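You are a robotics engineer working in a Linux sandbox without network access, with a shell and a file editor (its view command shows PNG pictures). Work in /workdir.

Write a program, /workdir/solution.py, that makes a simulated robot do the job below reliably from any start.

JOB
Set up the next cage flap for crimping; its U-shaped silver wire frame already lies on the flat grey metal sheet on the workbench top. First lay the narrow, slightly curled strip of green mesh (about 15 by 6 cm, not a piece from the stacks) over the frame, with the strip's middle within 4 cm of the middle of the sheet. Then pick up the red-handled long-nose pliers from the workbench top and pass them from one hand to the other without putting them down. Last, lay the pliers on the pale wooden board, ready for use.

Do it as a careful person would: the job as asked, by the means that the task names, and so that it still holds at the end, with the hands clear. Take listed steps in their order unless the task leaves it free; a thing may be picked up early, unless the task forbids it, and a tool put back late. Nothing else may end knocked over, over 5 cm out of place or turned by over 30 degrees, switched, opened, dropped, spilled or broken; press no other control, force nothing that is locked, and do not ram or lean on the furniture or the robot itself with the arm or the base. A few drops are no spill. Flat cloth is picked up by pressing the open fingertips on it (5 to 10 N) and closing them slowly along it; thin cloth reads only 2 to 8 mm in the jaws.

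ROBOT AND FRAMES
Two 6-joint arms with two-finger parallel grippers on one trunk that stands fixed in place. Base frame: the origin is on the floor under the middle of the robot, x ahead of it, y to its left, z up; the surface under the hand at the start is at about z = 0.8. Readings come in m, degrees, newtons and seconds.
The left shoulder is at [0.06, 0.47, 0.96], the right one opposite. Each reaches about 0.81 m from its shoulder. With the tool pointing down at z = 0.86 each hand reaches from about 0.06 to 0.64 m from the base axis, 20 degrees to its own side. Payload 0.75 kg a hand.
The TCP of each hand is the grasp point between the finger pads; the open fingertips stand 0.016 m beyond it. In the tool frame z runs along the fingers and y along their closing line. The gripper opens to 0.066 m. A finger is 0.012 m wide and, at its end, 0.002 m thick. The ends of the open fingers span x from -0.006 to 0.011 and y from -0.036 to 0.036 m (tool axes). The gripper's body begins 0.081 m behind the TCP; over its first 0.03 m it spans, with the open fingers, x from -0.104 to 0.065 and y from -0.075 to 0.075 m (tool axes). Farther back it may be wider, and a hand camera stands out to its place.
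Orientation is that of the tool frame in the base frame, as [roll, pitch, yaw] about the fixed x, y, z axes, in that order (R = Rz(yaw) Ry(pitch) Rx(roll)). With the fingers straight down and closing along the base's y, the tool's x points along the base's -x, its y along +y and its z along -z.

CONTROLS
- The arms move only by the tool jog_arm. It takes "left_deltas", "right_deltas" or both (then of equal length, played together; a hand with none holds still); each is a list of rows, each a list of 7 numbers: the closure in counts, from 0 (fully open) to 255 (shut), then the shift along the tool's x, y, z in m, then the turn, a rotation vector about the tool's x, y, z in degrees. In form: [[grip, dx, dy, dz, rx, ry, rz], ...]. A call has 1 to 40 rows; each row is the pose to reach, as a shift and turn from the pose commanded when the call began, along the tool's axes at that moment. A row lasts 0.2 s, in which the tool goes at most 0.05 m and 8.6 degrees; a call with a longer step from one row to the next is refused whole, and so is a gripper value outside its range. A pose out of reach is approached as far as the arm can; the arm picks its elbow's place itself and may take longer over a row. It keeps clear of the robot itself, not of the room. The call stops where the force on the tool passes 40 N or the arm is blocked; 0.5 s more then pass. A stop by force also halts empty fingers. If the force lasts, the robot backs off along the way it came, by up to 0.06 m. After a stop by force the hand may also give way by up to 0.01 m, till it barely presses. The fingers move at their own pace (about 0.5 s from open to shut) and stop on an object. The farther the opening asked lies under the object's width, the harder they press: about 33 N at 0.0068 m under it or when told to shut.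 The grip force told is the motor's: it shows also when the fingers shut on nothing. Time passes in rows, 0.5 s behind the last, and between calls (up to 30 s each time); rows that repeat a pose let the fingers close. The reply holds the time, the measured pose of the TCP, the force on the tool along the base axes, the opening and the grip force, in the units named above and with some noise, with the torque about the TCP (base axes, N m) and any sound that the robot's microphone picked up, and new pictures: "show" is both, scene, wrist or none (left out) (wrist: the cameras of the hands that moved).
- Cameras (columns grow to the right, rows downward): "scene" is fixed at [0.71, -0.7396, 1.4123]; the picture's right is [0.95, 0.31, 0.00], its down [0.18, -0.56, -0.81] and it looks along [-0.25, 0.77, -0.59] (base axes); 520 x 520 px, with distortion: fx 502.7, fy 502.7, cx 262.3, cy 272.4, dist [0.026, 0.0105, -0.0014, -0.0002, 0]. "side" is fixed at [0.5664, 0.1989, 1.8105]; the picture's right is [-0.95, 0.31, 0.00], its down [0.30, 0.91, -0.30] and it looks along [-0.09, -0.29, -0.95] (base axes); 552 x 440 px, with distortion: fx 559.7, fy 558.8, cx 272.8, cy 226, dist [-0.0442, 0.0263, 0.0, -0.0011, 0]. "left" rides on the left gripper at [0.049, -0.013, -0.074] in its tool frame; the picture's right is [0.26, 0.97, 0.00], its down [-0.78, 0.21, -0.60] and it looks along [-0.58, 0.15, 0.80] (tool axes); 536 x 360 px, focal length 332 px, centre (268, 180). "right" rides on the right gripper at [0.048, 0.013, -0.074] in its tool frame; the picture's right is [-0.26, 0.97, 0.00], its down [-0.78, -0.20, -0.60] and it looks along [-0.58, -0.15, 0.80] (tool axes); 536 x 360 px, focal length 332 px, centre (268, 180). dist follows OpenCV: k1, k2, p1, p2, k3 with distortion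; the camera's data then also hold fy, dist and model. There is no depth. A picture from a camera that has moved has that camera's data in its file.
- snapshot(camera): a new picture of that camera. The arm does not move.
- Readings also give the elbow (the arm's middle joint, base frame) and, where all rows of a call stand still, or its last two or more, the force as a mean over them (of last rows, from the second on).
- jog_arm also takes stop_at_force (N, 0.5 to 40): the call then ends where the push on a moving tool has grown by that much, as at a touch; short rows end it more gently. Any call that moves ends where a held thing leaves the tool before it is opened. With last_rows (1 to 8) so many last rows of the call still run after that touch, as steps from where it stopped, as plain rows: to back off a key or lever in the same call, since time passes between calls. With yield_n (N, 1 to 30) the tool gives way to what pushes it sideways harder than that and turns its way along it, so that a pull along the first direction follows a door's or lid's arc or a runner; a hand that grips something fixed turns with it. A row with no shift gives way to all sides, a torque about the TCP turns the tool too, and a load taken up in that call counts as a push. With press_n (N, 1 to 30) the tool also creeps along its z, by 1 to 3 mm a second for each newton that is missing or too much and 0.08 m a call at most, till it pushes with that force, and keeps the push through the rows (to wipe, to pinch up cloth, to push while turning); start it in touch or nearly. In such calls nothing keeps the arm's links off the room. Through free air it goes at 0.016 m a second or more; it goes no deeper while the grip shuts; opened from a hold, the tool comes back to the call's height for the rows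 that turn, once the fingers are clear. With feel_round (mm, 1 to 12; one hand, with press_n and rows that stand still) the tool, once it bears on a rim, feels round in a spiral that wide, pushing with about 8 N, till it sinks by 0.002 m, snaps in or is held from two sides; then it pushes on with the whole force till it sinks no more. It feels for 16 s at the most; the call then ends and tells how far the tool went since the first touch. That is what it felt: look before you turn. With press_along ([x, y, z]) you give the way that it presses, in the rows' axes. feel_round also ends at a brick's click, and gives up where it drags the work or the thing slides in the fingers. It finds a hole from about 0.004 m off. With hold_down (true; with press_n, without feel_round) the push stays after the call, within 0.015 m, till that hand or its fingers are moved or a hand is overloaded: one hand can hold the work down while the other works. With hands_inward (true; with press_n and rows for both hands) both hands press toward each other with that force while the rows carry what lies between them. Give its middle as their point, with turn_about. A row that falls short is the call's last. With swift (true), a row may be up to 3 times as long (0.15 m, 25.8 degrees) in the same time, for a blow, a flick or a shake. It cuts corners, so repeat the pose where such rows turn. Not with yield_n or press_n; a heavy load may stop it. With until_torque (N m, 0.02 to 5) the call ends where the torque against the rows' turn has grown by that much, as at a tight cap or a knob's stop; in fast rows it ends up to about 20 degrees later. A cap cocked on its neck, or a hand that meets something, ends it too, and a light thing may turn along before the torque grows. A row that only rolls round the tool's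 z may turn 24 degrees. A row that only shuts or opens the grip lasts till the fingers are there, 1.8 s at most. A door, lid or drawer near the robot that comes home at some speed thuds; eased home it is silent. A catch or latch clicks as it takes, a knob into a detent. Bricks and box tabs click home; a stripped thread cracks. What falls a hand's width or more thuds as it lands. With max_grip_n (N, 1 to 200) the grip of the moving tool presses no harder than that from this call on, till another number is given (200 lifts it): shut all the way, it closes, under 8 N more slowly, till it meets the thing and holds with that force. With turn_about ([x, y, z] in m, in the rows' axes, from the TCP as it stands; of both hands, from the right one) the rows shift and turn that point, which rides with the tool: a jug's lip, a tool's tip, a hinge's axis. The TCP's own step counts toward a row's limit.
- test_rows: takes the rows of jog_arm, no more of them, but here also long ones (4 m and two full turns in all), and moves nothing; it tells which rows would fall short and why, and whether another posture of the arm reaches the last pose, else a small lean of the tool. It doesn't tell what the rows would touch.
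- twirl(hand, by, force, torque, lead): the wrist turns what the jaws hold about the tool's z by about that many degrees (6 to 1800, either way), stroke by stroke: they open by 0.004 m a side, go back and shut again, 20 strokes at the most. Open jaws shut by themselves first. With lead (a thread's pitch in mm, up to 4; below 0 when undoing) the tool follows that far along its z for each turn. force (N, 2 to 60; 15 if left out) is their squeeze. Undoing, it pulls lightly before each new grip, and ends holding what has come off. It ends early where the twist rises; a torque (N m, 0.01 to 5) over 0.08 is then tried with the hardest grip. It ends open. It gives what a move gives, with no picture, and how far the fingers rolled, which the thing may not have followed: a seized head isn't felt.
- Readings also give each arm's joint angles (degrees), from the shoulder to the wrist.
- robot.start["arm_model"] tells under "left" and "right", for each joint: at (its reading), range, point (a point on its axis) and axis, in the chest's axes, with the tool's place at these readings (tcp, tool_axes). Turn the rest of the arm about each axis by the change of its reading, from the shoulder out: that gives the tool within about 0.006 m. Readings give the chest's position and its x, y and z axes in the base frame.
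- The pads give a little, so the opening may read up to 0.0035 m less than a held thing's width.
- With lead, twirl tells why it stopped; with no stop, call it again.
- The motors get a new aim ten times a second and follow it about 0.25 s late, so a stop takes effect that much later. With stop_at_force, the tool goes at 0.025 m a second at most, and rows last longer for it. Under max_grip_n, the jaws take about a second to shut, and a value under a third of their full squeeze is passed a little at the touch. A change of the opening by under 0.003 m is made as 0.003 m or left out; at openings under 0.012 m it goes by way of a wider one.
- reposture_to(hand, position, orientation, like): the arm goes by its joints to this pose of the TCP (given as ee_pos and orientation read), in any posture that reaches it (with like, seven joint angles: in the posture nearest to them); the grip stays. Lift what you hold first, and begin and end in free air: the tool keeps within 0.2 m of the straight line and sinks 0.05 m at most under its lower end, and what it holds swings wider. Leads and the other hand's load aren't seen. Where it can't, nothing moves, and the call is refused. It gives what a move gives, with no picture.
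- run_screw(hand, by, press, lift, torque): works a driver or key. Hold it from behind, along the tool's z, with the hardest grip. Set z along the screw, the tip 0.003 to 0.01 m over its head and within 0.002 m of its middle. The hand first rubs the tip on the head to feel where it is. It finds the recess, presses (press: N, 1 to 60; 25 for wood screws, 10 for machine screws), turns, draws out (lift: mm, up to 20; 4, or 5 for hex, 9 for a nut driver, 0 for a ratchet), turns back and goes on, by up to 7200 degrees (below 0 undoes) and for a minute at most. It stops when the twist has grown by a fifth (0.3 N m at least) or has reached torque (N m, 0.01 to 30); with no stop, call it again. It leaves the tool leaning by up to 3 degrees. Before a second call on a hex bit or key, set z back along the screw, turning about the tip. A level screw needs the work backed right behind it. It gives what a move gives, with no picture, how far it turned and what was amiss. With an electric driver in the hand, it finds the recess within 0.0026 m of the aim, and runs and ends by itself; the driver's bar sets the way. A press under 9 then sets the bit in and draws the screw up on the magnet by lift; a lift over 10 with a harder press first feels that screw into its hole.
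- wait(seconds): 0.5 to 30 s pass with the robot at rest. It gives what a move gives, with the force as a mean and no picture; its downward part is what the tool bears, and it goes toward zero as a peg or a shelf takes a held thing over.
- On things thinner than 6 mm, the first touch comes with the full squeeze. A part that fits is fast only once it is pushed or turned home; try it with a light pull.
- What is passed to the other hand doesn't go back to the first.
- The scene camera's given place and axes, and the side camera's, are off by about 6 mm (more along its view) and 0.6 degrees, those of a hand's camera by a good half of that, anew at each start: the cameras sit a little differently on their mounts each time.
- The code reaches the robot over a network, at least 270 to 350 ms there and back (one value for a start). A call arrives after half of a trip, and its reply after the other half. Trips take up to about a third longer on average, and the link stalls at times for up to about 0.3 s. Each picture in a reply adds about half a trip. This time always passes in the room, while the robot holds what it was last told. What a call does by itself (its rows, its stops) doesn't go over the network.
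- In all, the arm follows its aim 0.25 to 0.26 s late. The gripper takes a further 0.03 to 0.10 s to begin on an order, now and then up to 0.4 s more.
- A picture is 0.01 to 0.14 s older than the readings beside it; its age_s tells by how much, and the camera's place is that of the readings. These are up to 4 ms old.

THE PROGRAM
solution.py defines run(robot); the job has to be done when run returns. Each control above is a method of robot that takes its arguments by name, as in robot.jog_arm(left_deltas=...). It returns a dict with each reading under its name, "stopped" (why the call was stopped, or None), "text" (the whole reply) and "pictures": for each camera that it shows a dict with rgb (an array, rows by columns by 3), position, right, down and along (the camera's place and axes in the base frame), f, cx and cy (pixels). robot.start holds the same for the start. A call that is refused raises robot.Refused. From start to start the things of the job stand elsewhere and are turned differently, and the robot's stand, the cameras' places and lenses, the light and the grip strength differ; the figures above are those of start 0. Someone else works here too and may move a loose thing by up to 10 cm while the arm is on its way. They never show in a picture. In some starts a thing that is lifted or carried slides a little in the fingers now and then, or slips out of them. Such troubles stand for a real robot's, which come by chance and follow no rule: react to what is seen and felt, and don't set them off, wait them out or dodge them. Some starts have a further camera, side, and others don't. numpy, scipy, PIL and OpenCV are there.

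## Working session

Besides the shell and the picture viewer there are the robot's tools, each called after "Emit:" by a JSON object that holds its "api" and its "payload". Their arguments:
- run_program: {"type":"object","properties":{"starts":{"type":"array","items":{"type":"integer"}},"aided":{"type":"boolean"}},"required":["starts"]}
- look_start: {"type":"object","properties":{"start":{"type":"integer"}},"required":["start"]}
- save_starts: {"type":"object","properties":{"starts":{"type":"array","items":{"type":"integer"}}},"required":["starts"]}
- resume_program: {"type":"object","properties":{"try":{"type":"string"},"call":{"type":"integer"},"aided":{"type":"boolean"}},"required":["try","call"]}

Start 0 reads:
time_s: 0.0
left_ee_pos: [0.2793, 0.0782, 1.0527]
left_orientation: [179.4, -0.3, 179.9]
left_ft_force: [0.1, 0.3, -0.4]
left_ft_torque: [-0.02, -0.05, 0.03]
left_width: 0.066
left_finger_force: 0.1
left_joint angles: [60.8, 18.7, 0.0, 66.0, 0.0, 96.0, 60.6]
left_elbow: [0.1349, 0.337, 1.2249]
right_ee_pos: [0.3071, -0.1776, 1.0861]
right_orientation: [-179.5, -0.3, 180.0]
right_ft_force: [0.9, 0.1, -0.7]
right_ft_torque: [-0.02, 0.04, 0.03]
right_width: 0.066
right_finger_force: 0.0
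right_joint angles: [49.9, 5.3, 0.0, 78.5, -0.1, 96.9, 49.8]
right_elbow: [0.1162, -0.404, 1.253]
chest position: [0.0001, 0.0001, 0.9601]
chest axes: [[1.0, -0.0002, 0.0], [0.0002, 1.0, 0.0], [0.0, 0.0, 1.0]]
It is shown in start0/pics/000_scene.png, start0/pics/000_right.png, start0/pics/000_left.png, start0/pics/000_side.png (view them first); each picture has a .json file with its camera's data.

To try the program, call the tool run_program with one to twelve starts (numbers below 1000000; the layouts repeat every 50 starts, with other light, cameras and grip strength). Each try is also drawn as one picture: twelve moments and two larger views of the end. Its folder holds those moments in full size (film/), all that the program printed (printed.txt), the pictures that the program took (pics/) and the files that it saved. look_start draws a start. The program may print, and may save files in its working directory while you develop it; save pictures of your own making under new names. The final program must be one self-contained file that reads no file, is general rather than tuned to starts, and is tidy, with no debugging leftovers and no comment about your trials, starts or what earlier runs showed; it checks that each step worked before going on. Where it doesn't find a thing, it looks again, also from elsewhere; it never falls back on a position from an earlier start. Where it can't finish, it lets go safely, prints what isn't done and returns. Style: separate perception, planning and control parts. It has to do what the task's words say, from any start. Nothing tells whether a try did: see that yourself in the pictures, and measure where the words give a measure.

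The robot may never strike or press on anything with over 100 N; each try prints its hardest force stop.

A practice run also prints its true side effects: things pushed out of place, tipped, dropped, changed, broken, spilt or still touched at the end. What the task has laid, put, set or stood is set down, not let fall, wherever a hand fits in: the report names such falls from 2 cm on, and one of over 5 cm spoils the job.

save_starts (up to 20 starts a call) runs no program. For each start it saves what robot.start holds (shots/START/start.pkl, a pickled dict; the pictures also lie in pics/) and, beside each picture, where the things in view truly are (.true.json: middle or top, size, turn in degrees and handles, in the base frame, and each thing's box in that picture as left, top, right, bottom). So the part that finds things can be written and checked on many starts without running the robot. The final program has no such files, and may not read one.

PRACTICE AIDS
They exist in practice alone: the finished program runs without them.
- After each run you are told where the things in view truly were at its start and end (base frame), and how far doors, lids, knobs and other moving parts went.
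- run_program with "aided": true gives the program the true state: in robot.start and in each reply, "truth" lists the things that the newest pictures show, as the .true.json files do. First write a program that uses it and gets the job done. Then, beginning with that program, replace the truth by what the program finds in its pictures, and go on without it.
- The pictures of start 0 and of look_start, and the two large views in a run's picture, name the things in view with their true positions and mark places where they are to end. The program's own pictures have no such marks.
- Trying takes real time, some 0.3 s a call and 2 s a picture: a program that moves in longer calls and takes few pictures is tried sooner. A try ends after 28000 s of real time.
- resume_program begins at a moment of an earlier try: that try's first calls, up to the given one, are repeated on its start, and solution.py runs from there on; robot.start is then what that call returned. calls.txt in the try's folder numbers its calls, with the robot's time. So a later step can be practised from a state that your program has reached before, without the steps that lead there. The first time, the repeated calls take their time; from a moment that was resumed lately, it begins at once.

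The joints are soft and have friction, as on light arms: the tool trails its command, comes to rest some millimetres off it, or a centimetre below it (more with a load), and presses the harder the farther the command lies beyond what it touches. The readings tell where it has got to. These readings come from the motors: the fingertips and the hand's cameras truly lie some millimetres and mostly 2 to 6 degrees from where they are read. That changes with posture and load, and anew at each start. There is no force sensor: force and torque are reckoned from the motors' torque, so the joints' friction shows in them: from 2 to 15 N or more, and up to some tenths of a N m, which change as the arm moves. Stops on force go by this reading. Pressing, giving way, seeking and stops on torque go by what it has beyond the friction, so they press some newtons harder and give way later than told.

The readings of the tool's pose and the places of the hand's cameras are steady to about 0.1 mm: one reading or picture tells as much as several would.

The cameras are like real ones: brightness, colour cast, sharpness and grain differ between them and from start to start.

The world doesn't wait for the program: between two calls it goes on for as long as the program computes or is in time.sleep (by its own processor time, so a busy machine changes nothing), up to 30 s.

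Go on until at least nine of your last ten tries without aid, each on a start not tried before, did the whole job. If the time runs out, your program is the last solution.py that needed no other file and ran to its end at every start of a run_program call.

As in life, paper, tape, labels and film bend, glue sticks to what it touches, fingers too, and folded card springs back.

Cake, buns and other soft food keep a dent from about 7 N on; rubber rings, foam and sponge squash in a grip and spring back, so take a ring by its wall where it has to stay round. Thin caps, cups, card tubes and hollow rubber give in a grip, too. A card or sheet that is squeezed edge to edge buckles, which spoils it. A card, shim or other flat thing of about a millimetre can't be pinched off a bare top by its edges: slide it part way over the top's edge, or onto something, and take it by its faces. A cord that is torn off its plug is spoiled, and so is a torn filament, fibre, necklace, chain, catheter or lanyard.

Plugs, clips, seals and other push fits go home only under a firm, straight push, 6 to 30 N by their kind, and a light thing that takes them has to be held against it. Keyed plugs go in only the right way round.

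```bash
cd /workdir; ls -laR . | head -50; for f in start0/pics/*.json; do echo $f; cat $f; echo; done; nproc; free -g; python3 -c "import cv2, scipy, numpy, sys; print(cv2.__version__, scipy.__version__, numpy.__version__, sys.version)"
```

```text
.:
total 16
drwxr-xr-x  4 agent agent 4096 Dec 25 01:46 .
drwxr-xr-x 22 root  root  4096 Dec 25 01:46 ..
drwxr-xr-x  2 agent agent 4096 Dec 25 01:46 pics
drwxr-xr-x  3 agent agent 4096 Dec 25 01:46 start0

./pics:
total 8
drwxr-xr-x 2 agent agent 4096 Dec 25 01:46 .
drwxr-xr-x 4 agent agent 4096 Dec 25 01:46 ..

./start0:
total 12
drwxr-xr-x 3 agent agent 4096 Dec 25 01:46 .
drwxr-xr-x 4 agent agent 4096 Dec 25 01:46 ..
drwxr-xr-x 2 agent agent 4096 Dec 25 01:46 pics

./start0/pics:
total 1344
drwxr-xr-x 2 agent agent   4096 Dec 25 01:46 .
drwxr-xr-x 3 agent agent   4096 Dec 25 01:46 ..
-rw-r--r-- 1 agent agent    197 Jan  1  1970 000_left.json
-rw-r--r-- 1 agent agent 283717 Jan  1  1970 000_left.png
-rw-r--r-- 1 agent agent    198 Jan  1  1970 000_right.json
-rw-r--r-- 1 agent agent 275526 Jan  1  1970 000_right.png
-rw-r--r-- 1 agent agent    274 Jan  1  1970 000_scene.json
-rw-r--r-- 1 agent agent 446180 Jan  1  1970 000_scene.png
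-rw-r--r-- 1 agent agent    274 Jan  1  1970 000_side.json
-rw-r--r-- 1 agent agent 336120 Jan  1  1970 000_side.png
start0/pics/000_left.json
{"position": [0.2314, 0.0653, 1.1274], "right": [-0.2544, 0.967, 0.0128], "down": [0.7791, 0.1971, 0.5952], "along": [0.5731, 0.1614, -0.8035], "f": 332.4, "cx": 268.0, "cy": 180.0, "age_s": 0.025}
start0/pics/000_right.json
{"position": [0.2588, -0.1646, 1.159], "right": [0.2558, 0.9667, -0.0095], "down": [0.7787, -0.2002, 0.5946], "along": [0.573, -0.1594, -0.804], "f": 332.4, "cx": 268.0, "cy": 180.0, "age_s": 0.019}
start0/pics/000_scene.json
{"position": [0.71, -0.7396, 1.4123], "right": [0.9497, 0.3132, 0.0], "down": [0.1834, -0.5563, -0.8105], "along": [-0.2538, 0.7697, -0.5857], "f": 502.7, "cx": 262.3, "cy": 272.4, "fy": 502.7, "dist": [0.026, 0.0105, -0.0014, -0.0002, 0], "model": "radial", "age_s": 0.045}
start0/pics/000_side.json
{"position": [0.5664, 0.1989, 1.8105], "right": [-0.9495, 0.3136, 0.0], "down": [0.2991, 0.9054, -0.3013], "along": [-0.0945, -0.2861, -0.9535], "f": 559.7, "cx": 272.8, "cy": 226.0, "fy": 558.8, "dist": [-0.0442, 0.0263, 0.0, -0.0011, 0], "model": "radial", "age_s": 0.036}
2
               total        used        free      shared  buff/cache   available
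Mem:               3           0           3           0           0           3
Swap:              0           0           0
4.12.0 1.16.1 2.3.5 3.13.15 (main, Aug  5 2026, 12:25:43) [GCC 15.3.0]
```

View /workdir/start0/pics/000_scene.png

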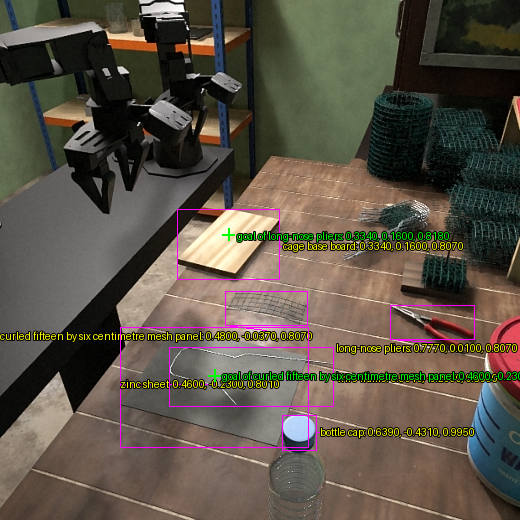

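View /workdir/start0/pics/000_side.png

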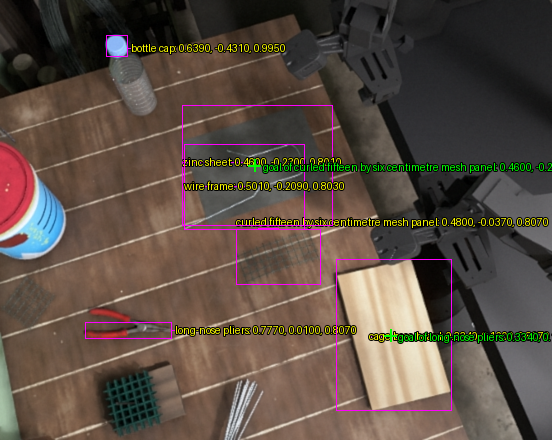

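View /workdir/start0/pics/000_left.png

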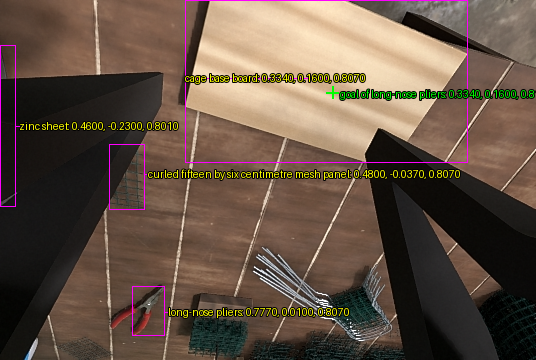

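View /workdir/start0/pics/000_right.png

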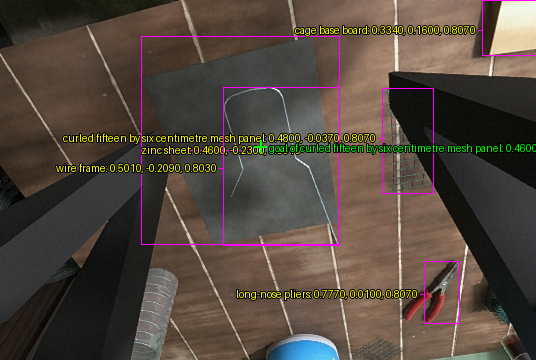

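Emit:
{"api": "save_starts", "payload": {"starts": [0,1,2,3,4,5,6,7,8,9,10,11,12,13,14,15,16,17,18,19]}}

```text
shots/0: start.pkl, pics/000_scene.true.json, pics/000_right.true.json, pics/000_left.true.json, pics/000_side.true.json
shots/1: start.pkl, pics/000_scene.true.json, pics/000_right.true.json, pics/000_left.true.json, pics/000_side.true.json
shots/2: start.pkl, pics/000_scene.true.json, pics/000_right.true.json, pics/000_left.true.json, pics/000_side.true.json
shots/3: start.pkl, pics/000_scene.true.json, pics/000_right.true.json, pics/000_left.true.json, pics/000_side.true.json
shots/4: start.pkl, pics/000_scene.true.json, pics/000_right.true.json, pics/000_left.true.json, pics/000_side.true.json
shots/5: start.pkl, pics/000_scene.true.json, pics/000_right.true.json, pics/000_left.true.json, pics/000_side.true.json
shots/6: start.pkl, pics/000_scene.true.json, pics/000_right.true.json, pics/000_left.true.json, pics/000_side.true.json
shots/7: start.pkl, pics/000_scene.true.json, pics/000_right.true.json, pics/000_left.true.json, pics/000_side.true.json
shots/8: start.pkl, pics/000_scene.true.json, pics/000_right.true.json, pics/000_left.true.json, pics/000_side.true.json
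shots/9: start.pkl, pics/000_scene.true.json, pics/000_right.true.json, pics/000_left.true.json, pics/000_side.true.json
shots/10: start.pkl, pics/000_scene.true.json, pics/000_right.true.json, pics/000_left.true.json, pics/000_side.true.json
shots/11: start.pkl, pics/000_scene.true.json, pics/000_right.true.json, pics/000_left.true.json, pics/000_side.true.json
shots/12: start.pkl, pics/000_scene.true.json, pics/000_right.true.json, pics/000_left.true.json, pics/000_side.true.json
shots/13: start.pkl, pics/000_scene.true.json, pics/000_right.true.json, pics/000_left.true.json, pics/000_side.true.json
shots/14: start.pkl, pics/000_scene.true.json, pics/000_right.true.json, pics/000_left.true.json, pics/000_side.true.json
shots/15: start.pkl, pics/000_scene.true.json, pics/000_right.true.json, pics/000_left.true.json, pics/000_side.true.json
shots/16: start.pkl, pics/000_scene.true.json, pics/000_right.true.json, pics/000_left.true.json, pics/000_side.true.json
shots/17: start.pkl, pics/000_scene.true.json, pics/000_right.true.json, pics/000_left.true.json, pics/000_side.true.json
shots/18: start.pkl, pics/000_scene.true.json, pics/000_right.true.json, pics/000_left.true.json, pics/000_side.true.json
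shots/19: start.pkl, pics/000_scene.true.json, pics/000_right.true.json, pics/000_left.true.json, pics/000_side.true.json
```

```bash
cd /workdir; ls shots/0 shots/0/pics; for f in shots/0/pics/*.true.json; do echo $f; cat $f; echo; done; python3 -c "
import pickle
d=pickle.load(open('shots/0/start.pkl','rb'))
for k,v in d.items():
    if k=='pictures':
        for c,p in v.items(): print(c,{a:(b if a!='rgb' else b.shape) for a,b in p.items()})
    else: print(k,':',v)
"
```

```text
shots/0:
pics
start.pkl

shots/0/pics:
000_left.json
000_left.png
000_left.true.json
000_right.json
000_right.png
000_right.true.json
000_scene.json
000_scene.png
000_scene.true.json
000_side.json
000_side.png
000_side.true.json
shots/0/pics/000_left.true.json
{"time_s": 0.0, "things": [{"name": "curled fifteen by six centimetre mesh panel", "centre": [0.48, -0.037, 0.807], "size": [0.146, 0.061, 0.014], "yaw": 1.0, "tilt": 0, "foot_top_z": [0.8, 0.814], "box": [109, 144, 144, 209]}, {"name": "zinc sheet", "centre": [0.46, -0.23, 0.801], "size": [0.185, 0.25, 0.002], "yaw": -90.0, "tilt": 0, "foot_top_z": [0.8, 0.802], "box": [0, 45, 15, 206]}, {"name": "long-nose pliers", "centre": [0.777, 0.01, 0.807], "size": [0.152, 0.034, 0.014], "yaw": 156.0, "tilt": 0, "foot_top_z": [0.799, 0.815], "box": [132, 286, 164, 335]}, {"name": "cage base board", "centre": [0.334, 0.16, 0.807], "size": [0.24, 0.14, 0.015], "yaw": 84.0, "tilt": 0, "foot_top_z": [0.8, 0.815], "box": [185, 0, 467, 162]}, {"name": "wire frame", "centre": [0.501, -0.209, 0.803], "size": [0.132, 0.258, 0.003], "yaw": -90.0, "tilt": 0, "foot_top_z": [0.802, 0.804]}, {"name": "bottle cap", "centre": [0.639, -0.431, 0.995], "size": [0.033, 0.033, 0.013], "yaw": -70.0, "tilt": 0, "foot_top_z": [0.988, 1.001]}]}
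shots/0/pics/000_right.true.json
{"time_s": 0.0, "things": [{"name": "curled fifteen by six centimetre mesh panel", "centre": [0.48, -0.037, 0.807], "size": [0.146, 0.061, 0.014], "yaw": 1.0, "tilt": 0, "foot_top_z": [0.8, 0.814], "box": [382, 88, 433, 193]}, {"name": "zinc sheet", "centre": [0.46, -0.23, 0.801], "size": [0.185, 0.25, 0.002], "yaw": -90.0, "tilt": 0, "foot_top_z": [0.8, 0.802], "box": [141, 36, 339, 244]}, {"name": "long-nose pliers", "centre": [0.777, 0.01, 0.807], "size": [0.152, 0.034, 0.014], "yaw": 156.0, "tilt": 0, "foot_top_z": [0.799, 0.815], "box": [424, 261, 459, 323]}, {"name": "cage base board", "centre": [0.334, 0.16, 0.807], "size": [0.24, 0.14, 0.015], "yaw": 84.0, "tilt": 0, "foot_top_z": [0.8, 0.815], "box": [482, 0, 536, 55]}, {"name": "wire frame", "centre": [0.501, -0.209, 0.803], "size": [0.132, 0.258, 0.003], "yaw": -90.0, "tilt": 0, "foot_top_z": [0.802, 0.804], "box": [223, 87, 339, 245]}, {"name": "bottle cap", "centre": [0.639, -0.431, 0.995], "size": [0.033, 0.033, 0.013], "yaw": -70.0, "tilt": 0, "foot_top_z": [0.988, 1.001]}]}
shots/0/pics/000_scene.true.json
{"time_s": 0.0, "things": [{"name": "curled fifteen by six centimetre mesh panel", "centre": [0.48, -0.037, 0.807], "size": [0.146, 0.061, 0.014], "yaw": 1.0, "tilt": 0, "foot_top_z": [0.8, 0.814], "box": [225, 291, 307, 325]}, {"name": "zinc sheet", "centre": [0.46, -0.23, 0.801], "size": [0.185, 0.25, 0.002], "yaw": -90.0, "tilt": 0, "foot_top_z": [0.8, 0.802], "box": [120, 327, 308, 447]}, {"name": "long-nose pliers", "centre": [0.777, 0.01, 0.807], "size": [0.152, 0.034, 0.014], "yaw": 156.0, "tilt": 0, "foot_top_z": [0.799, 0.815], "box": [390, 305, 474, 339]}, {"name": "cage base board", "centre": [0.334, 0.16, 0.807], "size": [0.24, 0.14, 0.015], "yaw": 84.0, "tilt":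 0, "foot_top_z": [0.8, 0.815], "box": [177, 209, 279, 279]}, {"name": "wire frame", "centre": [0.501, -0.209, 0.803], "size": [0.132, 0.258, 0.003], "yaw": -90.0, "tilt": 0, "foot_top_z": [0.802, 0.804], "box": [169, 347, 333, 406]}, {"name": "bottle cap", "centre": [0.639, -0.431, 0.995], "size": [0.033, 0.033, 0.013], "yaw": -70.0, "tilt": 0, "foot_top_z": [0.988, 1.001], "box": [282, 415, 316, 450]}]}
shots/0/pics/000_side.true.json
{"time_s": 0.0, "things": [{"name": "curled fifteen by six centimetre mesh panel", "centre": [0.48, -0.037, 0.807], "size": [0.146, 0.061, 0.014], "yaw": 1.0, "tilt": 0, "foot_top_z": [0.8, 0.814], "box": [236, 229, 320, 284]}, {"name": "zinc sheet", "centre": [0.46, -0.23, 0.801], "size": [0.185, 0.25, 0.002], "yaw": -90.0, "tilt": 0, "foot_top_z": [0.8, 0.802], "box": [182, 105, 332, 225]}, {"name": "long-nose pliers", "centre": [0.777, 0.01, 0.807], "size": [0.152, 0.034, 0.014], "yaw": 156.0, "tilt": 0, "foot_top_z": [0.799, 0.815], "box": [85, 322, 171, 338]}, {"name": "cage base board", "centre": [0.334, 0.16, 0.807], "size": [0.24, 0.14, 0.015], "yaw": 84.0, "tilt": 0, "foot_top_z": [0.8, 0.815], "box": [336, 259, 451, 410]}, {"name": "wire frame", "centre": [0.501, -0.209, 0.803], "size": [0.132, 0.258, 0.003], "yaw": -90.0, "tilt": 0, "foot_top_z": [0.802, 0.804], "box": [184, 144, 304, 229]}, {"name": "bottle cap", "centre": [0.639, -0.431, 0.995], "size": [0.033, 0.033, 0.013], "yaw": -70.0, "tilt": 0, "foot_top_z": [0.988, 1.001], "box": [106, 35, 127, 56]}]}
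stopped : None
text : time_s: 0.0
left_ee_pos: [0.2793, 0.0782, 1.0527]
left_orientation: [179.4, -0.3, 179.9]
left_ft_force: [0.1, 0.3, -0.4]
left_ft_torque: [-0.02, -0.05, 0.03]
left_width: 0.066
left_finger_force: 0.1
left_joint angles: [60.8, 18.7, 0.0, 66.0, 0.0, 96.0, 60.6]
left_elbow: [0.1349, 0.337, 1.2249]
right_ee_pos: [0.3071, -0.1776, 1.0861]
right_orientation: [-179.5, -0.3, 180.0]
right_ft_force: [0.9, 0.1, -0.7]
right_ft_torque: [-0.02, 0.04, 0.03]
right_width: 0.066
right_finger_force: 0.0
right_joint angles: [49.9, 5.3, 0.0, 78.5, -0.1, 96.9, 49.8]
right_elbow: [0.1162, -0.404, 1.253]
chest position: [0.0001, 0.0001, 0.9601]
chest axes: [[1.0, -0.0002, 0.0], [0.0002, 1.0, 0.0], [0.0, 0.0, 1.0]]
time_s : 0.0
left_ee_pos : [0.2793, 0.0782, 1.0527]
left_orientation : [179.4, -0.3, 179.9]
left_ft_force : [0.1, 0.3, -0.4]
left_ft_torque : [-0.02, -0.05, 0.03]
left_width : 0.066
left_finger_force : 0.1
left_joint angles : [60.8, 18.7, 0.0, 66.0, 0.0, 96.0, 60.6]
left_elbow : [0.1349, 0.337, 1.2249]
right_ee_pos : [0.3071, -0.1776, 1.0861]
right_orientation : [-179.5, -0.3, 180.0]
right_ft_force : [0.9, 0.1, -0.7]
right_ft_torque : [-0.02, 0.04, 0.03]
right_width : 0.066
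right_finger_force : 0.0
right_joint angles : [49.9, 5.3, 0.0, 78.5, -0.1, 96.9, 49.8]
right_elbow : [0.1162, -0.404, 1.253]
chest position : [0.0001, 0.0001, 0.9601]
chest axes : [[1.0, -0.0002, 0.0], [0.0002, 1.0, 0.0], [0.0, 0.0, 1.0]]
scene {'position': array([ 0.71  , -0.7396,  1.4123]), 'right': array([0.9497, 0.3132, 0.    ]), 'down': array([ 0.1834, -0.5563, -0.8105]), 'along': array([-0.2538,  0.7697, -0.5857]), 'f': 502.7, 'cx': 262.3, 'cy': 272.4, 'fy': 502.7, 'dist': array([ 0.026 ,  0.0105, -0.0014, -0.0002,  0.    ]), 'model': 'radial', 'age_s': 0.045, 'rgb': (520, 520, 3)}
right {'position': array([ 0.2588, -0.1646,  1.159 ]), 'right': array([ 0.2558,  0.9667, -0.0095]), 'down': array([ 0.7787, -0.2002,  0.5946]), 'along': array([ 0.573 , -0.1594, -0.804 ]), 'f': 332.4, 'cx': 268.0, 'cy': 180.0, 'age_s': 0.019, 'rgb': (360, 536, 3)}
left {'position': array([0.2314, 0.0653, 1.1274]), 'right': array([-0.2544,  0.967 ,  0.0128]), 'down': array([0.7791, 0.1971, 0.5952]), 'along': array([ 0.5731,  0.1614, -0.8035]), 'f': 332.4, 'cx': 268.0, 'cy': 180.0, 'age_s': 0.025, 'rgb': (360, 536, 3)}
side {'position': array([0.5664, 0.1989, 1.8105]), 'right': array([-0.9495,  0.3136,  0.    ]), 'down': array([ 0.2991,  0.9054, -0.3013]), 'along': array([-0.0945, -0.2861, -0.9535]), 'f': 559.7, 'cx': 272.8, 'cy': 226.0, 'fy': 558.8, 'dist': array([-0.0442,  0.0263,  0.    , -0.0011,  0.    ]), 'model': 'radial', 'age_s': 0.036, 'rgb': (440, 552, 3)}
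arm_model : {'left': {'at': [60.76, 18.73, 0.0, 66.03, 0.01, 95.96, 60.65], 'range': [[-175.0, 175.0], [-104.0, 70.0], [0.0, 0.0], [2.0, 178.0], [-175.0, 175.0], [-105.0, 126.0], [-175.0, 175.0]], 'point': [[0.06, 0.47, -0.0481], [0.06, 0.47, 0.0], [0.06, 0.47, 0.0], [0.1346, 0.3367, 0.265], [0.2319, 0.163, 0.2833], [0.2805, 0.0761, 0.2924], [0.2798, 0.0772, 0.1877]], 'axis': [[0.0, 0.0, -1.0], [0.8726, 0.4884, 0.0], [0.0, 0.0, 0.0], [0.8726, 0.4884, 0.0], [-0.4863, 0.869, -0.0914], [0.8726, 0.4884, -0.0001], [0.0062, -0.0109, 0.9999]], 'slides': [False, False, False, False, False, False, False], 'tcp': [0.2793, 0.0782, 0.0927], 'tool_axes': [[-1.0, 0.0012, 0.0055], [0.0013, 0.9999, 0.0109], [-0.0054, 0.0109, -0.9999]]}, 'right': {'at': [49.86, 5.29, 0.0, 78.49, -0.06, 96.87, 49.76], 'range': [[-175.0, 175.0], [-104.0, 70.0], [0.0, 0.0], [2.0, 178.0], [-175.0, 175.0], [-105.0, 126.0], [-175.0, 175.0]], 'point': [[0.06, -0.47, -0.048], [0.06, -0.47, 0.0], [0.06, -0.47, 0.0], [0.116, -0.4035, 0.2932], [0.2442, -0.2515, 0.3149], [0.3083, -0.1755, 0.3257], [0.3076, -0.1765, 0.221]], 'axis': [[0.0, 0.0, 1.0], [-0.7645, 0.6446, 0.0], [0.0, 0.0, 0.0], [-0.7645, 0.6446, 0.0], [0.6408, 0.76, 0.1083], [-0.7644, 0.6447, -0.0011], [-0.0065, -0.0094, -0.9999]], 'slides': [False, False, False, False, False, False, False], 'tcp': [0.3071, -0.1774, 0.126], 'tool_axes': [[-1.0, -0.0008, 0.0057], [-0.0008, 1.0, -0.0094], [-0.0057, -0.0094, -0.9999]]}}
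```

```bash
cd /workdir; cat > dump.py <<'E'
import json,glob,pickle,sys,numpy as np
for s in sorted(int(p.split('/')[1]) for p in glob.glob('shots/*')):
    d=pickle.load(open(f'shots/{s}/start.pkl','rb'))
    th={}
    for f in glob.glob(f'shots/{s}/pics/*.true.json'):
        for t in json.load(open(f))['things']: th[t['name']]=t
    print(s, list(d['pictures']), 'L',d['left_ee_pos'],'R',d['right_ee_pos'], 'chest', d['chest position'], 'scene', d['pictures']['scene']['position'])
    print('    '+' | '.join(f"{n[:6]} {t['centre']} {t['yaw']}" for n,t in sorted(th.items())))
E
python3 dump.py
python3 - <<'E'
import cv2,numpy as np
ims=[cv2.imread(f'/workdir/shots/{s}/pics/000_scene.png') for s in range(12)]
ims=[cv2.resize(i,(520,520)) for i in ims]
cv2.imwrite('/workdir/m1.png',np.vstack([np.hstack(ims[i*3:i*3+3]) for i in range(2)]))
cv2.imwrite('/workdir/m2.png',np.vstack([np.hstack(ims[6+i*3:6+i*3+3]) for i in range(2)]))
E
```

```text
0 ['scene', 'right', 'left', 'side'] L [0.2793, 0.0782, 1.0527] R [0.3071, -0.1776, 1.0861] chest [0.0001, 0.0001, 0.9601] scene [ 0.71   -0.7396  1.4123]
    bottle [0.639, -0.431, 0.995] -70.0 | cage b [0.334, 0.16, 0.807] 84.0 | curled [0.48, -0.037, 0.807] 1.0 | long-n [0.777, 0.01, 0.807] 156.0 | wire f [0.501, -0.209, 0.803] -90.0 | zinc s [0.46, -0.23, 0.801] -90.0
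1 ['scene', 'right', 'left', 'side'] L [0.3347, 0.1174, 1.0481] R [0.3274, -0.1354, 1.0523] chest [-0.0, 0.0001, 0.96] scene [0.6739 0.5263 1.5806]Traceback (most recent call last):
  File "/workdir/dump.py", line 8, in <module>
    print('    '+' | '.join(f"{n[:6]} {t['centre']} {t['yaw']}" for n,t in sorted(th.items())))
                 ~~~~~~~~~~^^^^^^^^^^^^^^^^^^^^^^^^^^^^^^^^^^^^^^^^^^^^^^^^^^^^^^^^^^^^^^^^^^^
  File "/workdir/dump.py", line 8, in <genexpr>
    print('    '+' | '.join(f"{n[:6]} {t['centre']} {t['yaw']}" for n,t in sorted(th.items())))
                                                     ~^^^^^^^
KeyError: 'yaw'
```

View /workdir/m1.png

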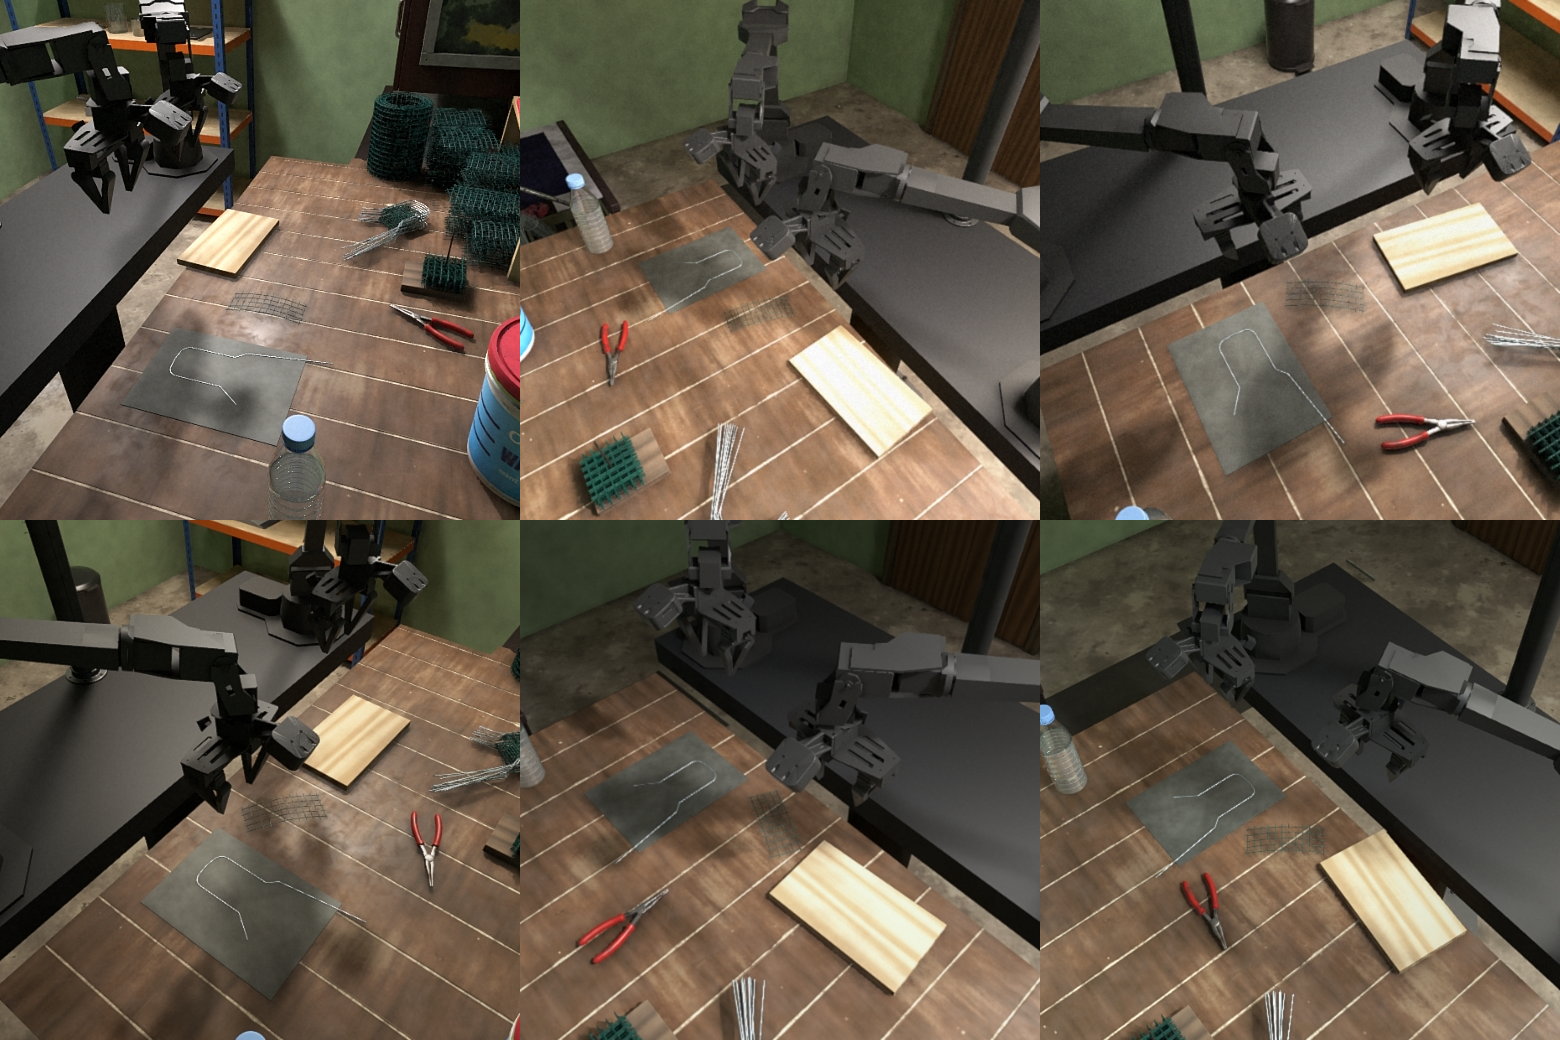

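View /workdir/m2.png

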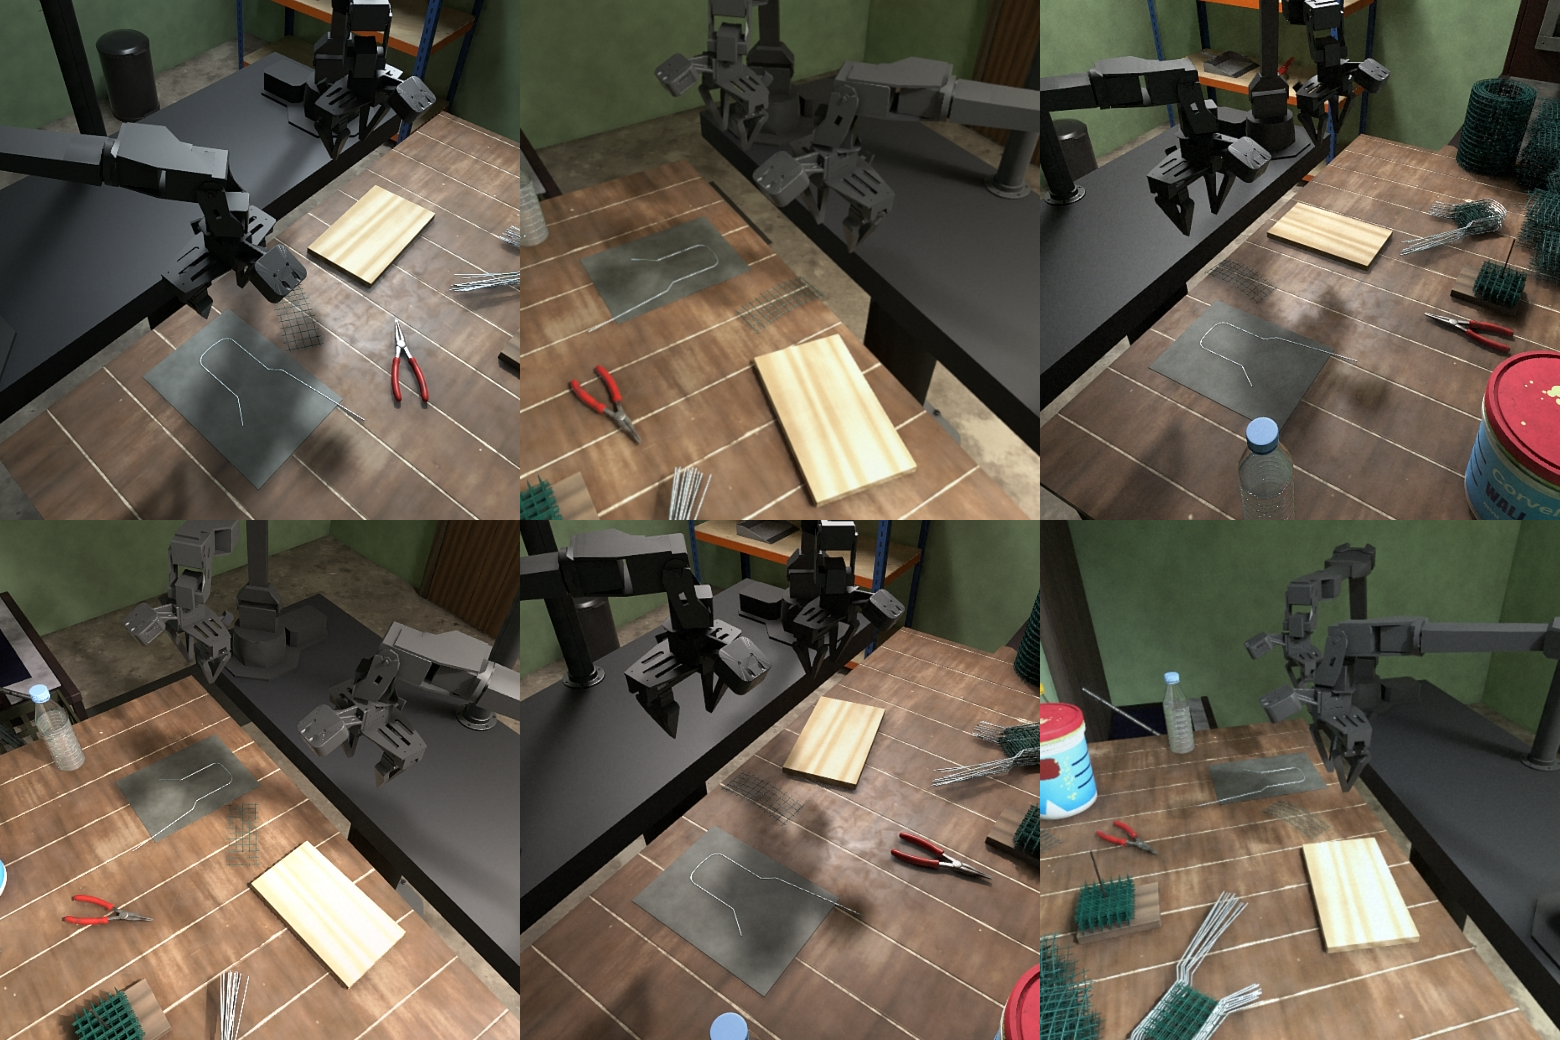

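Emit:
{"api": "save_starts", "payload": {"starts": [20,21,22,23,24,25,26,27,28,29,30,31,32,33,34,35,36,37,38,39]}}

```text
shots/20: start.pkl, pics/000_scene.true.json, pics/000_right.true.json, pics/000_left.true.json, pics/000_side.true.json
shots/21: start.pkl, pics/000_scene.true.json, pics/000_right.true.json, pics/000_left.true.json, pics/000_side.true.json
shots/22: start.pkl, pics/000_scene.true.json, pics/000_right.true.json, pics/000_left.true.json, pics/000_side.true.json
shots/23: start.pkl, pics/000_scene.true.json, pics/000_right.true.json, pics/000_left.true.json, pics/000_side.true.json
shots/24: start.pkl, pics/000_scene.true.json, pics/000_right.true.json, pics/000_left.true.json, pics/000_side.true.json
shots/25: start.pkl, pics/000_scene.true.json, pics/000_right.true.json, pics/000_left.true.json, pics/000_side.true.json
shots/26: start.pkl, pics/000_scene.true.json, pics/000_right.true.json, pics/000_left.true.json, pics/000_side.true.json
shots/27: start.pkl, pics/000_scene.true.json, pics/000_right.true.json, pics/000_left.true.json, pics/000_side.true.json
shots/28: start.pkl, pics/000_scene.true.json, pics/000_right.true.json, pics/000_left.true.json, pics/000_side.true.json
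shots/29: start.pkl, pics/000_scene.true.json, pics/000_right.true.json, pics/000_left.true.json, pics/000_side.true.json
shots/30: start.pkl, pics/000_scene.true.json, pics/000_right.true.json, pics/000_left.true.json, pics/000_side.true.json
shots/31: start.pkl, pics/000_scene.true.json, pics/000_right.true.json, pics/000_left.true.json, pics/000_side.true.json
shots/32: start.pkl, pics/000_scene.true.json, pics/000_right.true.json, pics/000_left.true.json, pics/000_side.true.json
shots/33: start.pkl, pics/000_scene.true.json, pics/000_right.true.json, pics/000_left.true.json, pics/000_side.true.json
shots/34: start.pkl, pics/000_scene.true.json, pics/000_right.true.json, pics/000_left.true.json, pics/000_side.true.json
shots/35: start.pkl, pics/000_scene.true.json, pics/000_right.true.json, pics/000_left.true.json, pics/000_side.true.json
shots/36: start.pkl, pics/000_scene.true.json, pics/000_right.true.json, pics/000_left.true.json, pics/000_side.true.json
shots/37: start.pkl, pics/000_scene.true.json, pics/000_right.true.json, pics/000_left.true.json, pics/000_side.true.json
shots/38: start.pkl, pics/000_scene.true.json, pics/000_right.true.json, pics/000_left.true.json, pics/000_side.true.json
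shots/39: start.pkl, pics/000_scene.true.json, pics/000_right.true.json, pics/000_left.true.json, pics/000_side.true.json
```

```bash
cd /workdir; cat > dump.py <<'E'
import json,glob,pickle,sys,numpy as np
for s in sorted(int(p.split('/')[1]) for p in glob.glob('shots/*')):
    d=pickle.load(open(f'shots/{s}/start.pkl','rb'))
    th={}
    for f in glob.glob(f'shots/{s}/pics/*.true.json'):
        for t in json.load(open(f))['things']: th[t['name']]=t
    print(s, 'side' if 'side' in d['pictures'] else '----', ' | '.join(f"{n[:5]} {t['centre'][0]:.3f} {t['centre'][1]:.3f} {t['centre'][2]:.3f} {t.get('yaw')}" for n,t in sorted(th.items()) if n[:4] not in('bott','wire')), [n for n in th if n[:4] not in ('bott','wire','zinc','long','curl','cage')])
E
python3 dump.py
```

```text
0 side cage  0.334 0.160 0.807 84.0 | curle 0.480 -0.037 0.807 1.0 | long- 0.777 0.010 0.807 156.0 | zinc  0.460 -0.230 0.801 -90.0 []
1 side cage  0.308 0.221 0.807 -85.0 | curle 0.372 -0.031 0.807 165.0 | finis 0.592 0.295 0.808 137.0 | long- 0.676 -0.107 0.807 68.0 | long- 0.646 -0.118 0.807 None | water 0.589 -0.431 0.899 -70.0 | zinc  0.410 -0.230 0.801 -90.0 ['water bottle', 'finished mesh flap']
2 side cage  0.347 0.276 0.807 82.0 | curle 0.332 0.017 0.807 56.0 | finis 0.591 0.361 0.819 131.0 | long- 0.630 0.026 0.807 68.0 | long- 0.600 0.016 0.807 None | zinc  0.410 -0.180 0.801 -90.0 ['finished mesh flap']
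3 side cage  0.353 0.192 0.807 88.0 | curle 0.357 -0.042 0.807 -129.0 | finis 0.592 0.295 0.808 137.0 | long- 0.586 0.032 0.807 -62.0 | long- 0.597 0.061 0.807 None | water 0.589 -0.431 0.899 -70.0 | zinc  0.410 -0.230 0.801 -90.0 ['water bottle', 'finished mesh flap']
4 side cage  0.350 0.194 0.807 95.0 | curle 0.321 -0.026 0.807 64.0 | finis 0.592 0.295 0.808 137.0 | long- 0.618 -0.027 0.807 -178.0 | long- 0.639 -0.050 0.807 None | water 0.589 -0.431 0.899 -70.0 | zinc  0.410 -0.230 0.801 -90.0 ['water bottle', 'finished mesh flap']
5 side cage  0.288 0.152 0.807 82.0 | curle 0.353 -0.058 0.807 -39.0 | long- 0.555 -0.028 0.807 75.0 | long- 0.527 -0.042 0.807 None | water 0.589 -0.431 0.899 -70.0 | zinc  0.410 -0.230 0.801 -90.0 ['water bottle']
6 side cage  0.359 0.232 0.807 -86.0 | curle 0.374 -0.018 0.807 147.0 | finis 0.597 0.344 0.822 138.0 | long- 0.568 0.039 0.807 133.0 | long- 0.566 0.008 0.807 None | water 0.589 -0.381 0.899 -70.0 | zinc  0.410 -0.180 0.801 -90.0 ['water bottle', 'finished mesh flap']
7 side cage  0.396 0.228 0.807 78.0 | curle 0.337 0.010 0.806 7.0 | long- 0.658 0.063 0.807 99.0 | long- 0.638 0.038 0.807 None | water 0.639 -0.381 0.899 -70.0 | zinc  0.460 -0.180 0.801 -90.0 ['water bottle']
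8 side cage  0.380 0.200 0.807 0.0 | curle 0.292 -0.018 0.807 171.0 | finis 0.591 0.361 0.819 131.0 | long- 0.718 0.076 0.807 -177.0 | water 0.589 -0.381 0.899 -70.0 | zinc  0.410 -0.180 0.801 -90.0 ['water bottle', 'finished mesh flap']
9 side cage  0.354 0.159 0.807 96.0 | curle 0.384 -0.058 0.807 57.0 | long- 0.673 -0.040 0.807 136.0 | water 0.589 -0.431 0.899 -70.0 | zinc  0.410 -0.230 0.801 -90.0 ['water bottle']
10 side cage  0.335 0.170 0.807 -74.0 | curle 0.310 -0.038 0.807 178.0 | finis 0.592 0.295 0.808 137.0 | long- 0.629 0.003 0.807 8.0 | long- 0.605 0.023 0.807 None | water 0.589 -0.431 0.899 -70.0 | zinc  0.410 -0.230 0.801 -90.0 ['water bottle', 'finished mesh flap']
11 side cage  0.352 0.238 0.807 82.0 | curle 0.392 0.009 0.807 122.0 | finis 0.591 0.348 0.802 131.0 | long- 0.721 0.000 0.807 129.0 | zinc  0.410 -0.180 0.801 -90.0 ['finished mesh flap']
12 side cage  0.314 0.207 0.807 -118.0 | curle 0.331 -0.020 0.807 -134.0 | finis 0.601 0.296 0.825 137.0 | long- 0.680 -0.091 0.807 -167.0 | long- 0.706 -0.109 0.807 None | mesh  0.742 0.133 0.844 -90.0 | water 0.589 -0.431 0.899 -70.0 | zinc  0.410 -0.230 0.801 -90.0 ['water bottle', 'mesh square', 'finished mesh flap']
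13 side cage  0.380 0.100 0.807 0.0 | curle 0.308 -0.078 0.807 -164.0 | finis 0.601 0.246 0.825 137.0 | long- 0.712 -0.034 0.807 -151.0 | mesh  0.742 0.083 0.838 -91.0 | spike 0.726 0.083 0.867 -90.0 | water 0.589 -0.481 0.899 -70.0 | zinc  0.410 -0.280 0.801 -90.0 ['water bottle', 'mesh square', 'spike stand', 'finished mesh flap']
14 side cage  0.320 0.222 0.807 73.0 | curle 0.402 -0.050 0.807 6.0 | long- 0.609 0.045 0.807 -108.0 | long- 0.637 0.057 0.807 None | mesh  0.742 0.184 0.834 -93.0 | spike 0.726 0.183 0.867 -90.0 | zinc  0.410 -0.180 0.801 -90.0 ['mesh square', 'spike stand']
15 side cage  0.380 0.150 0.807 0.0 | curle 0.418 -0.023 0.807 3.0 | finis 0.592 0.295 0.808 137.0 | long- 0.656 -0.044 0.807 177.0 | long- 0.676 -0.069 0.807 None | water 0.589 -0.431 0.899 -70.0 | zinc  0.410 -0.230 0.801 -90.0 ['water bottle', 'finished mesh flap']
16 side cage  0.430 0.150 0.807 0.0 | curle 0.382 -0.028 0.807 145.0 | long- 0.571 -0.008 0.807 -135.0 | long- 0.603 -0.009 0.807 None | zinc  0.460 -0.230 0.801 -90.0 []
17 side cage  0.430 0.150 0.807 0.0 | curle 0.356 -0.019 0.807 34.0 | long- 0.738 0.008 0.807 -153.0 | zinc  0.460 -0.230 0.801 -90.0 []
18 side cage  0.345 0.260 0.807 96.0 | curle 0.385 -0.009 0.807 -8.0 | long- 0.588 0.042 0.807 81.0 | long- 0.561 0.025 0.807 None | zinc  0.460 -0.180 0.801 -90.0 []
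19 side cage  0.380 0.150 0.807 0.0 | curle 0.348 -0.027 0.807 163.0 | finis 0.601 0.296 0.825 137.0 | long- 0.699 0.015 0.807 -151.0 | mesh  0.743 0.133 0.840 -90.0 | spike 0.726 0.133 0.867 -90.0 | water 0.589 -0.431 0.899 -70.0 | zinc  0.410 -0.230 0.801 -90.0 ['water bottle', 'mesh square', 'finished mesh flap', 'spike stand']
20 side cage  0.380 0.200 0.807 0.0 | curle 0.355 0.005 0.807 96.0 | finis 0.592 0.345 0.808 137.0 | long- 0.637 -0.041 0.807 9.0 | long- 0.612 -0.021 0.807 None | water 0.589 -0.381 0.899 -70.0 | zinc  0.410 -0.180 0.801 -90.0 ['water bottle', 'finished mesh flap']
21 side cage  0.380 0.200 0.807 0.0 | curle 0.370 0.043 0.807 94.0 | finis 0.591 0.348 0.802 131.0 | long- 0.537 -0.015 0.807 25.0 | long- 0.508 -0.002 0.807 None | zinc  0.410 -0.180 0.801 -90.0 ['finished mesh flap']
22 side cage  0.353 0.202 0.807 -68.0 | curle 0.427 -0.029 0.807 106.0 | long- 0.729 -0.002 0.807 -139.0 | zinc  0.460 -0.230 0.801 -90.0 []
23 side cage  0.318 0.159 0.807 86.0 | curle 0.260 -0.053 0.807 93.0 | long- 0.674 -0.052 0.807 -172.0 | water 0.589 -0.431 0.899 -70.0 | zinc  0.410 -0.230 0.801 -90.0 ['water bottle']
24 side cage  0.347 0.191 0.807 -97.0 | curle 0.324 -0.070 0.807 -144.0 | finis 0.592 0.295 0.808 137.0 | long- 0.650 -0.002 0.807 -83.0 | long- 0.671 0.021 0.807 None | water 0.589 -0.431 0.899 -70.0 | zinc  0.410 -0.230 0.801 -90.0 ['water bottle', 'finished mesh flap']
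25 side cage  0.380 0.100 0.807 0.0 | curle 0.356 -0.063 0.807 61.0 | long- 0.568 -0.052 0.807 163.0 | long- 0.581 -0.081 0.807 None | pail  0.857 -0.297 0.988 -78.0 | paint 0.857 -0.297 0.895 -78.0 | water 0.589 -0.481 0.899 -70.0 | zinc  0.410 -0.280 0.801 -90.0 ['water bottle', 'pail lid', 'paint pail']
26 side cage  0.309 0.287 0.807 -70.0 | curle 0.363 0.023 0.807 -76.0 | finis 0.591 0.348 0.802 131.0 | long- 0.523 0.049 0.807 11.0 | long- 0.498 0.068 0.807 None | zinc  0.410 -0.180 0.801 -90.0 ['finished mesh flap']
27 side cage  0.430 0.150 0.807 0.0 | curle 0.432 -0.048 0.807 38.0 | long- 0.620 -0.050 0.807 -122.0 | long- 0.650 -0.044 0.807 None | water 0.639 -0.431 0.899 -70.0 | zinc  0.460 -0.230 0.801 -90.0 ['water bottle']
28 side cage  0.380 0.150 0.807 0.0 | curle 0.290 -0.032 0.807 -14.0 | finis 0.593 0.299 0.805 133.0 | long- 0.673 -0.063 0.807 -179.0 | zinc  0.410 -0.230 0.801 -90.0 ['finished mesh flap']
29 side cage  0.430 0.100 0.807 0.0 | curle 0.383 -0.052 0.807 -147.0 | long- 0.766 -0.083 0.807 -175.0 | zinc  0.460 -0.280 0.801 -90.0 []
30 side cage  0.356 0.197 0.807 95.0 | curle 0.362 -0.005 0.807 154.0 | long- 0.672 -0.121 0.807 -177.0 | water 0.589 -0.431 0.899 -70.0 | zinc  0.410 -0.230 0.801 -90.0 ['water bottle']
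31 side cage  0.380 0.150 0.807 0.0 | curle 0.287 -0.017 0.807 -114.0 | finis 0.591 0.311 0.819 131.0 | long- 0.579 0.016 0.807 -92.0 | long- 0.603 0.036 0.807 None | water 0.589 -0.431 0.899 -70.0 | zinc  0.410 -0.230 0.801 -90.0 ['water bottle', 'finished mesh flap']
32 side cage  0.297 0.197 0.807 -91.0 | curle 0.388 -0.043 0.807 102.0 | finis 0.592 0.295 0.808 137.0 | long- 0.605 0.050 0.807 100.0 | long- 0.586 0.025 0.807 None | water 0.589 -0.431 0.899 -70.0 | zinc  0.410 -0.230 0.801 -90.0 ['finished mesh flap', 'water bottle']
33 side cage  0.339 0.217 0.807 103.0 | curle 0.336 -0.015 0.807 130.0 | long- 0.540 -0.074 0.807 -26.0 | long- 0.532 -0.044 0.807 None | water 0.589 -0.431 0.899 -70.0 | zinc  0.410 -0.230 0.801 -90.0 ['water bottle']
34 side cage  0.329 0.163 0.807 74.0 | curle 0.336 -0.061 0.807 22.0 | long- 0.674 -0.125 0.807 134.0 | long- 0.672 -0.156 0.807 None | mesh  0.743 0.132 0.836 -91.0 | spike 0.726 0.133 0.867 -90.0 | water 0.589 -0.431 0.899 -70.0 | zinc  0.410 -0.230 0.801 -90.0 ['water bottle', 'mesh square', 'spike stand']
35 side cage  0.309 0.236 0.807 -120.0 | curle 0.493 0.045 0.807 88.0 | long- 0.651 0.071 0.807 172.0 | long- 0.669 0.045 0.807 None | zinc  0.410 -0.180 0.801 -90.0 []
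36 side cage  0.430 0.150 0.807 0.0 | curle 0.418 -0.058 0.807 -94.0 | long- 0.716 -0.015 0.807 -111.0 | water 0.639 -0.431 0.899 -70.0 | zinc  0.460 -0.230 0.801 -90.0 ['water bottle']
37 side cage  0.361 0.092 0.807 -89.0 | curle 0.331 -0.122 0.807 -28.0 | finis 0.602 0.254 0.836 139.0 | long- 0.634 -0.075 0.807 -91.0 | long- 0.657 -0.054 0.807 None | water 0.589 -0.481 0.899 -70.0 | zinc  0.410 -0.280 0.801 -90.0 ['water bottle', 'finished mesh flap']
38 side cage  0.380 0.200 0.807 0.0 | curle 0.312 -0.006 0.807 107.0 | finis 0.591 0.361 0.819 131.0 | long- 0.673 -0.089 0.807 103.0 | long- 0.656 -0.115 0.807 None | zinc  0.410 -0.180 0.801 -90.0 ['finished mesh flap']
39 side cage  0.329 0.274 0.807 70.0 | curle 0.493 -0.065 0.807 -35.0 | long- 0.673 0.001 0.807 -38.0 | long- 0.671 0.033 0.807 None | water 0.589 -0.431 0.899 -70.0 | zinc  0.410 -0.230 0.801 -90.0 ['water bottle']
```

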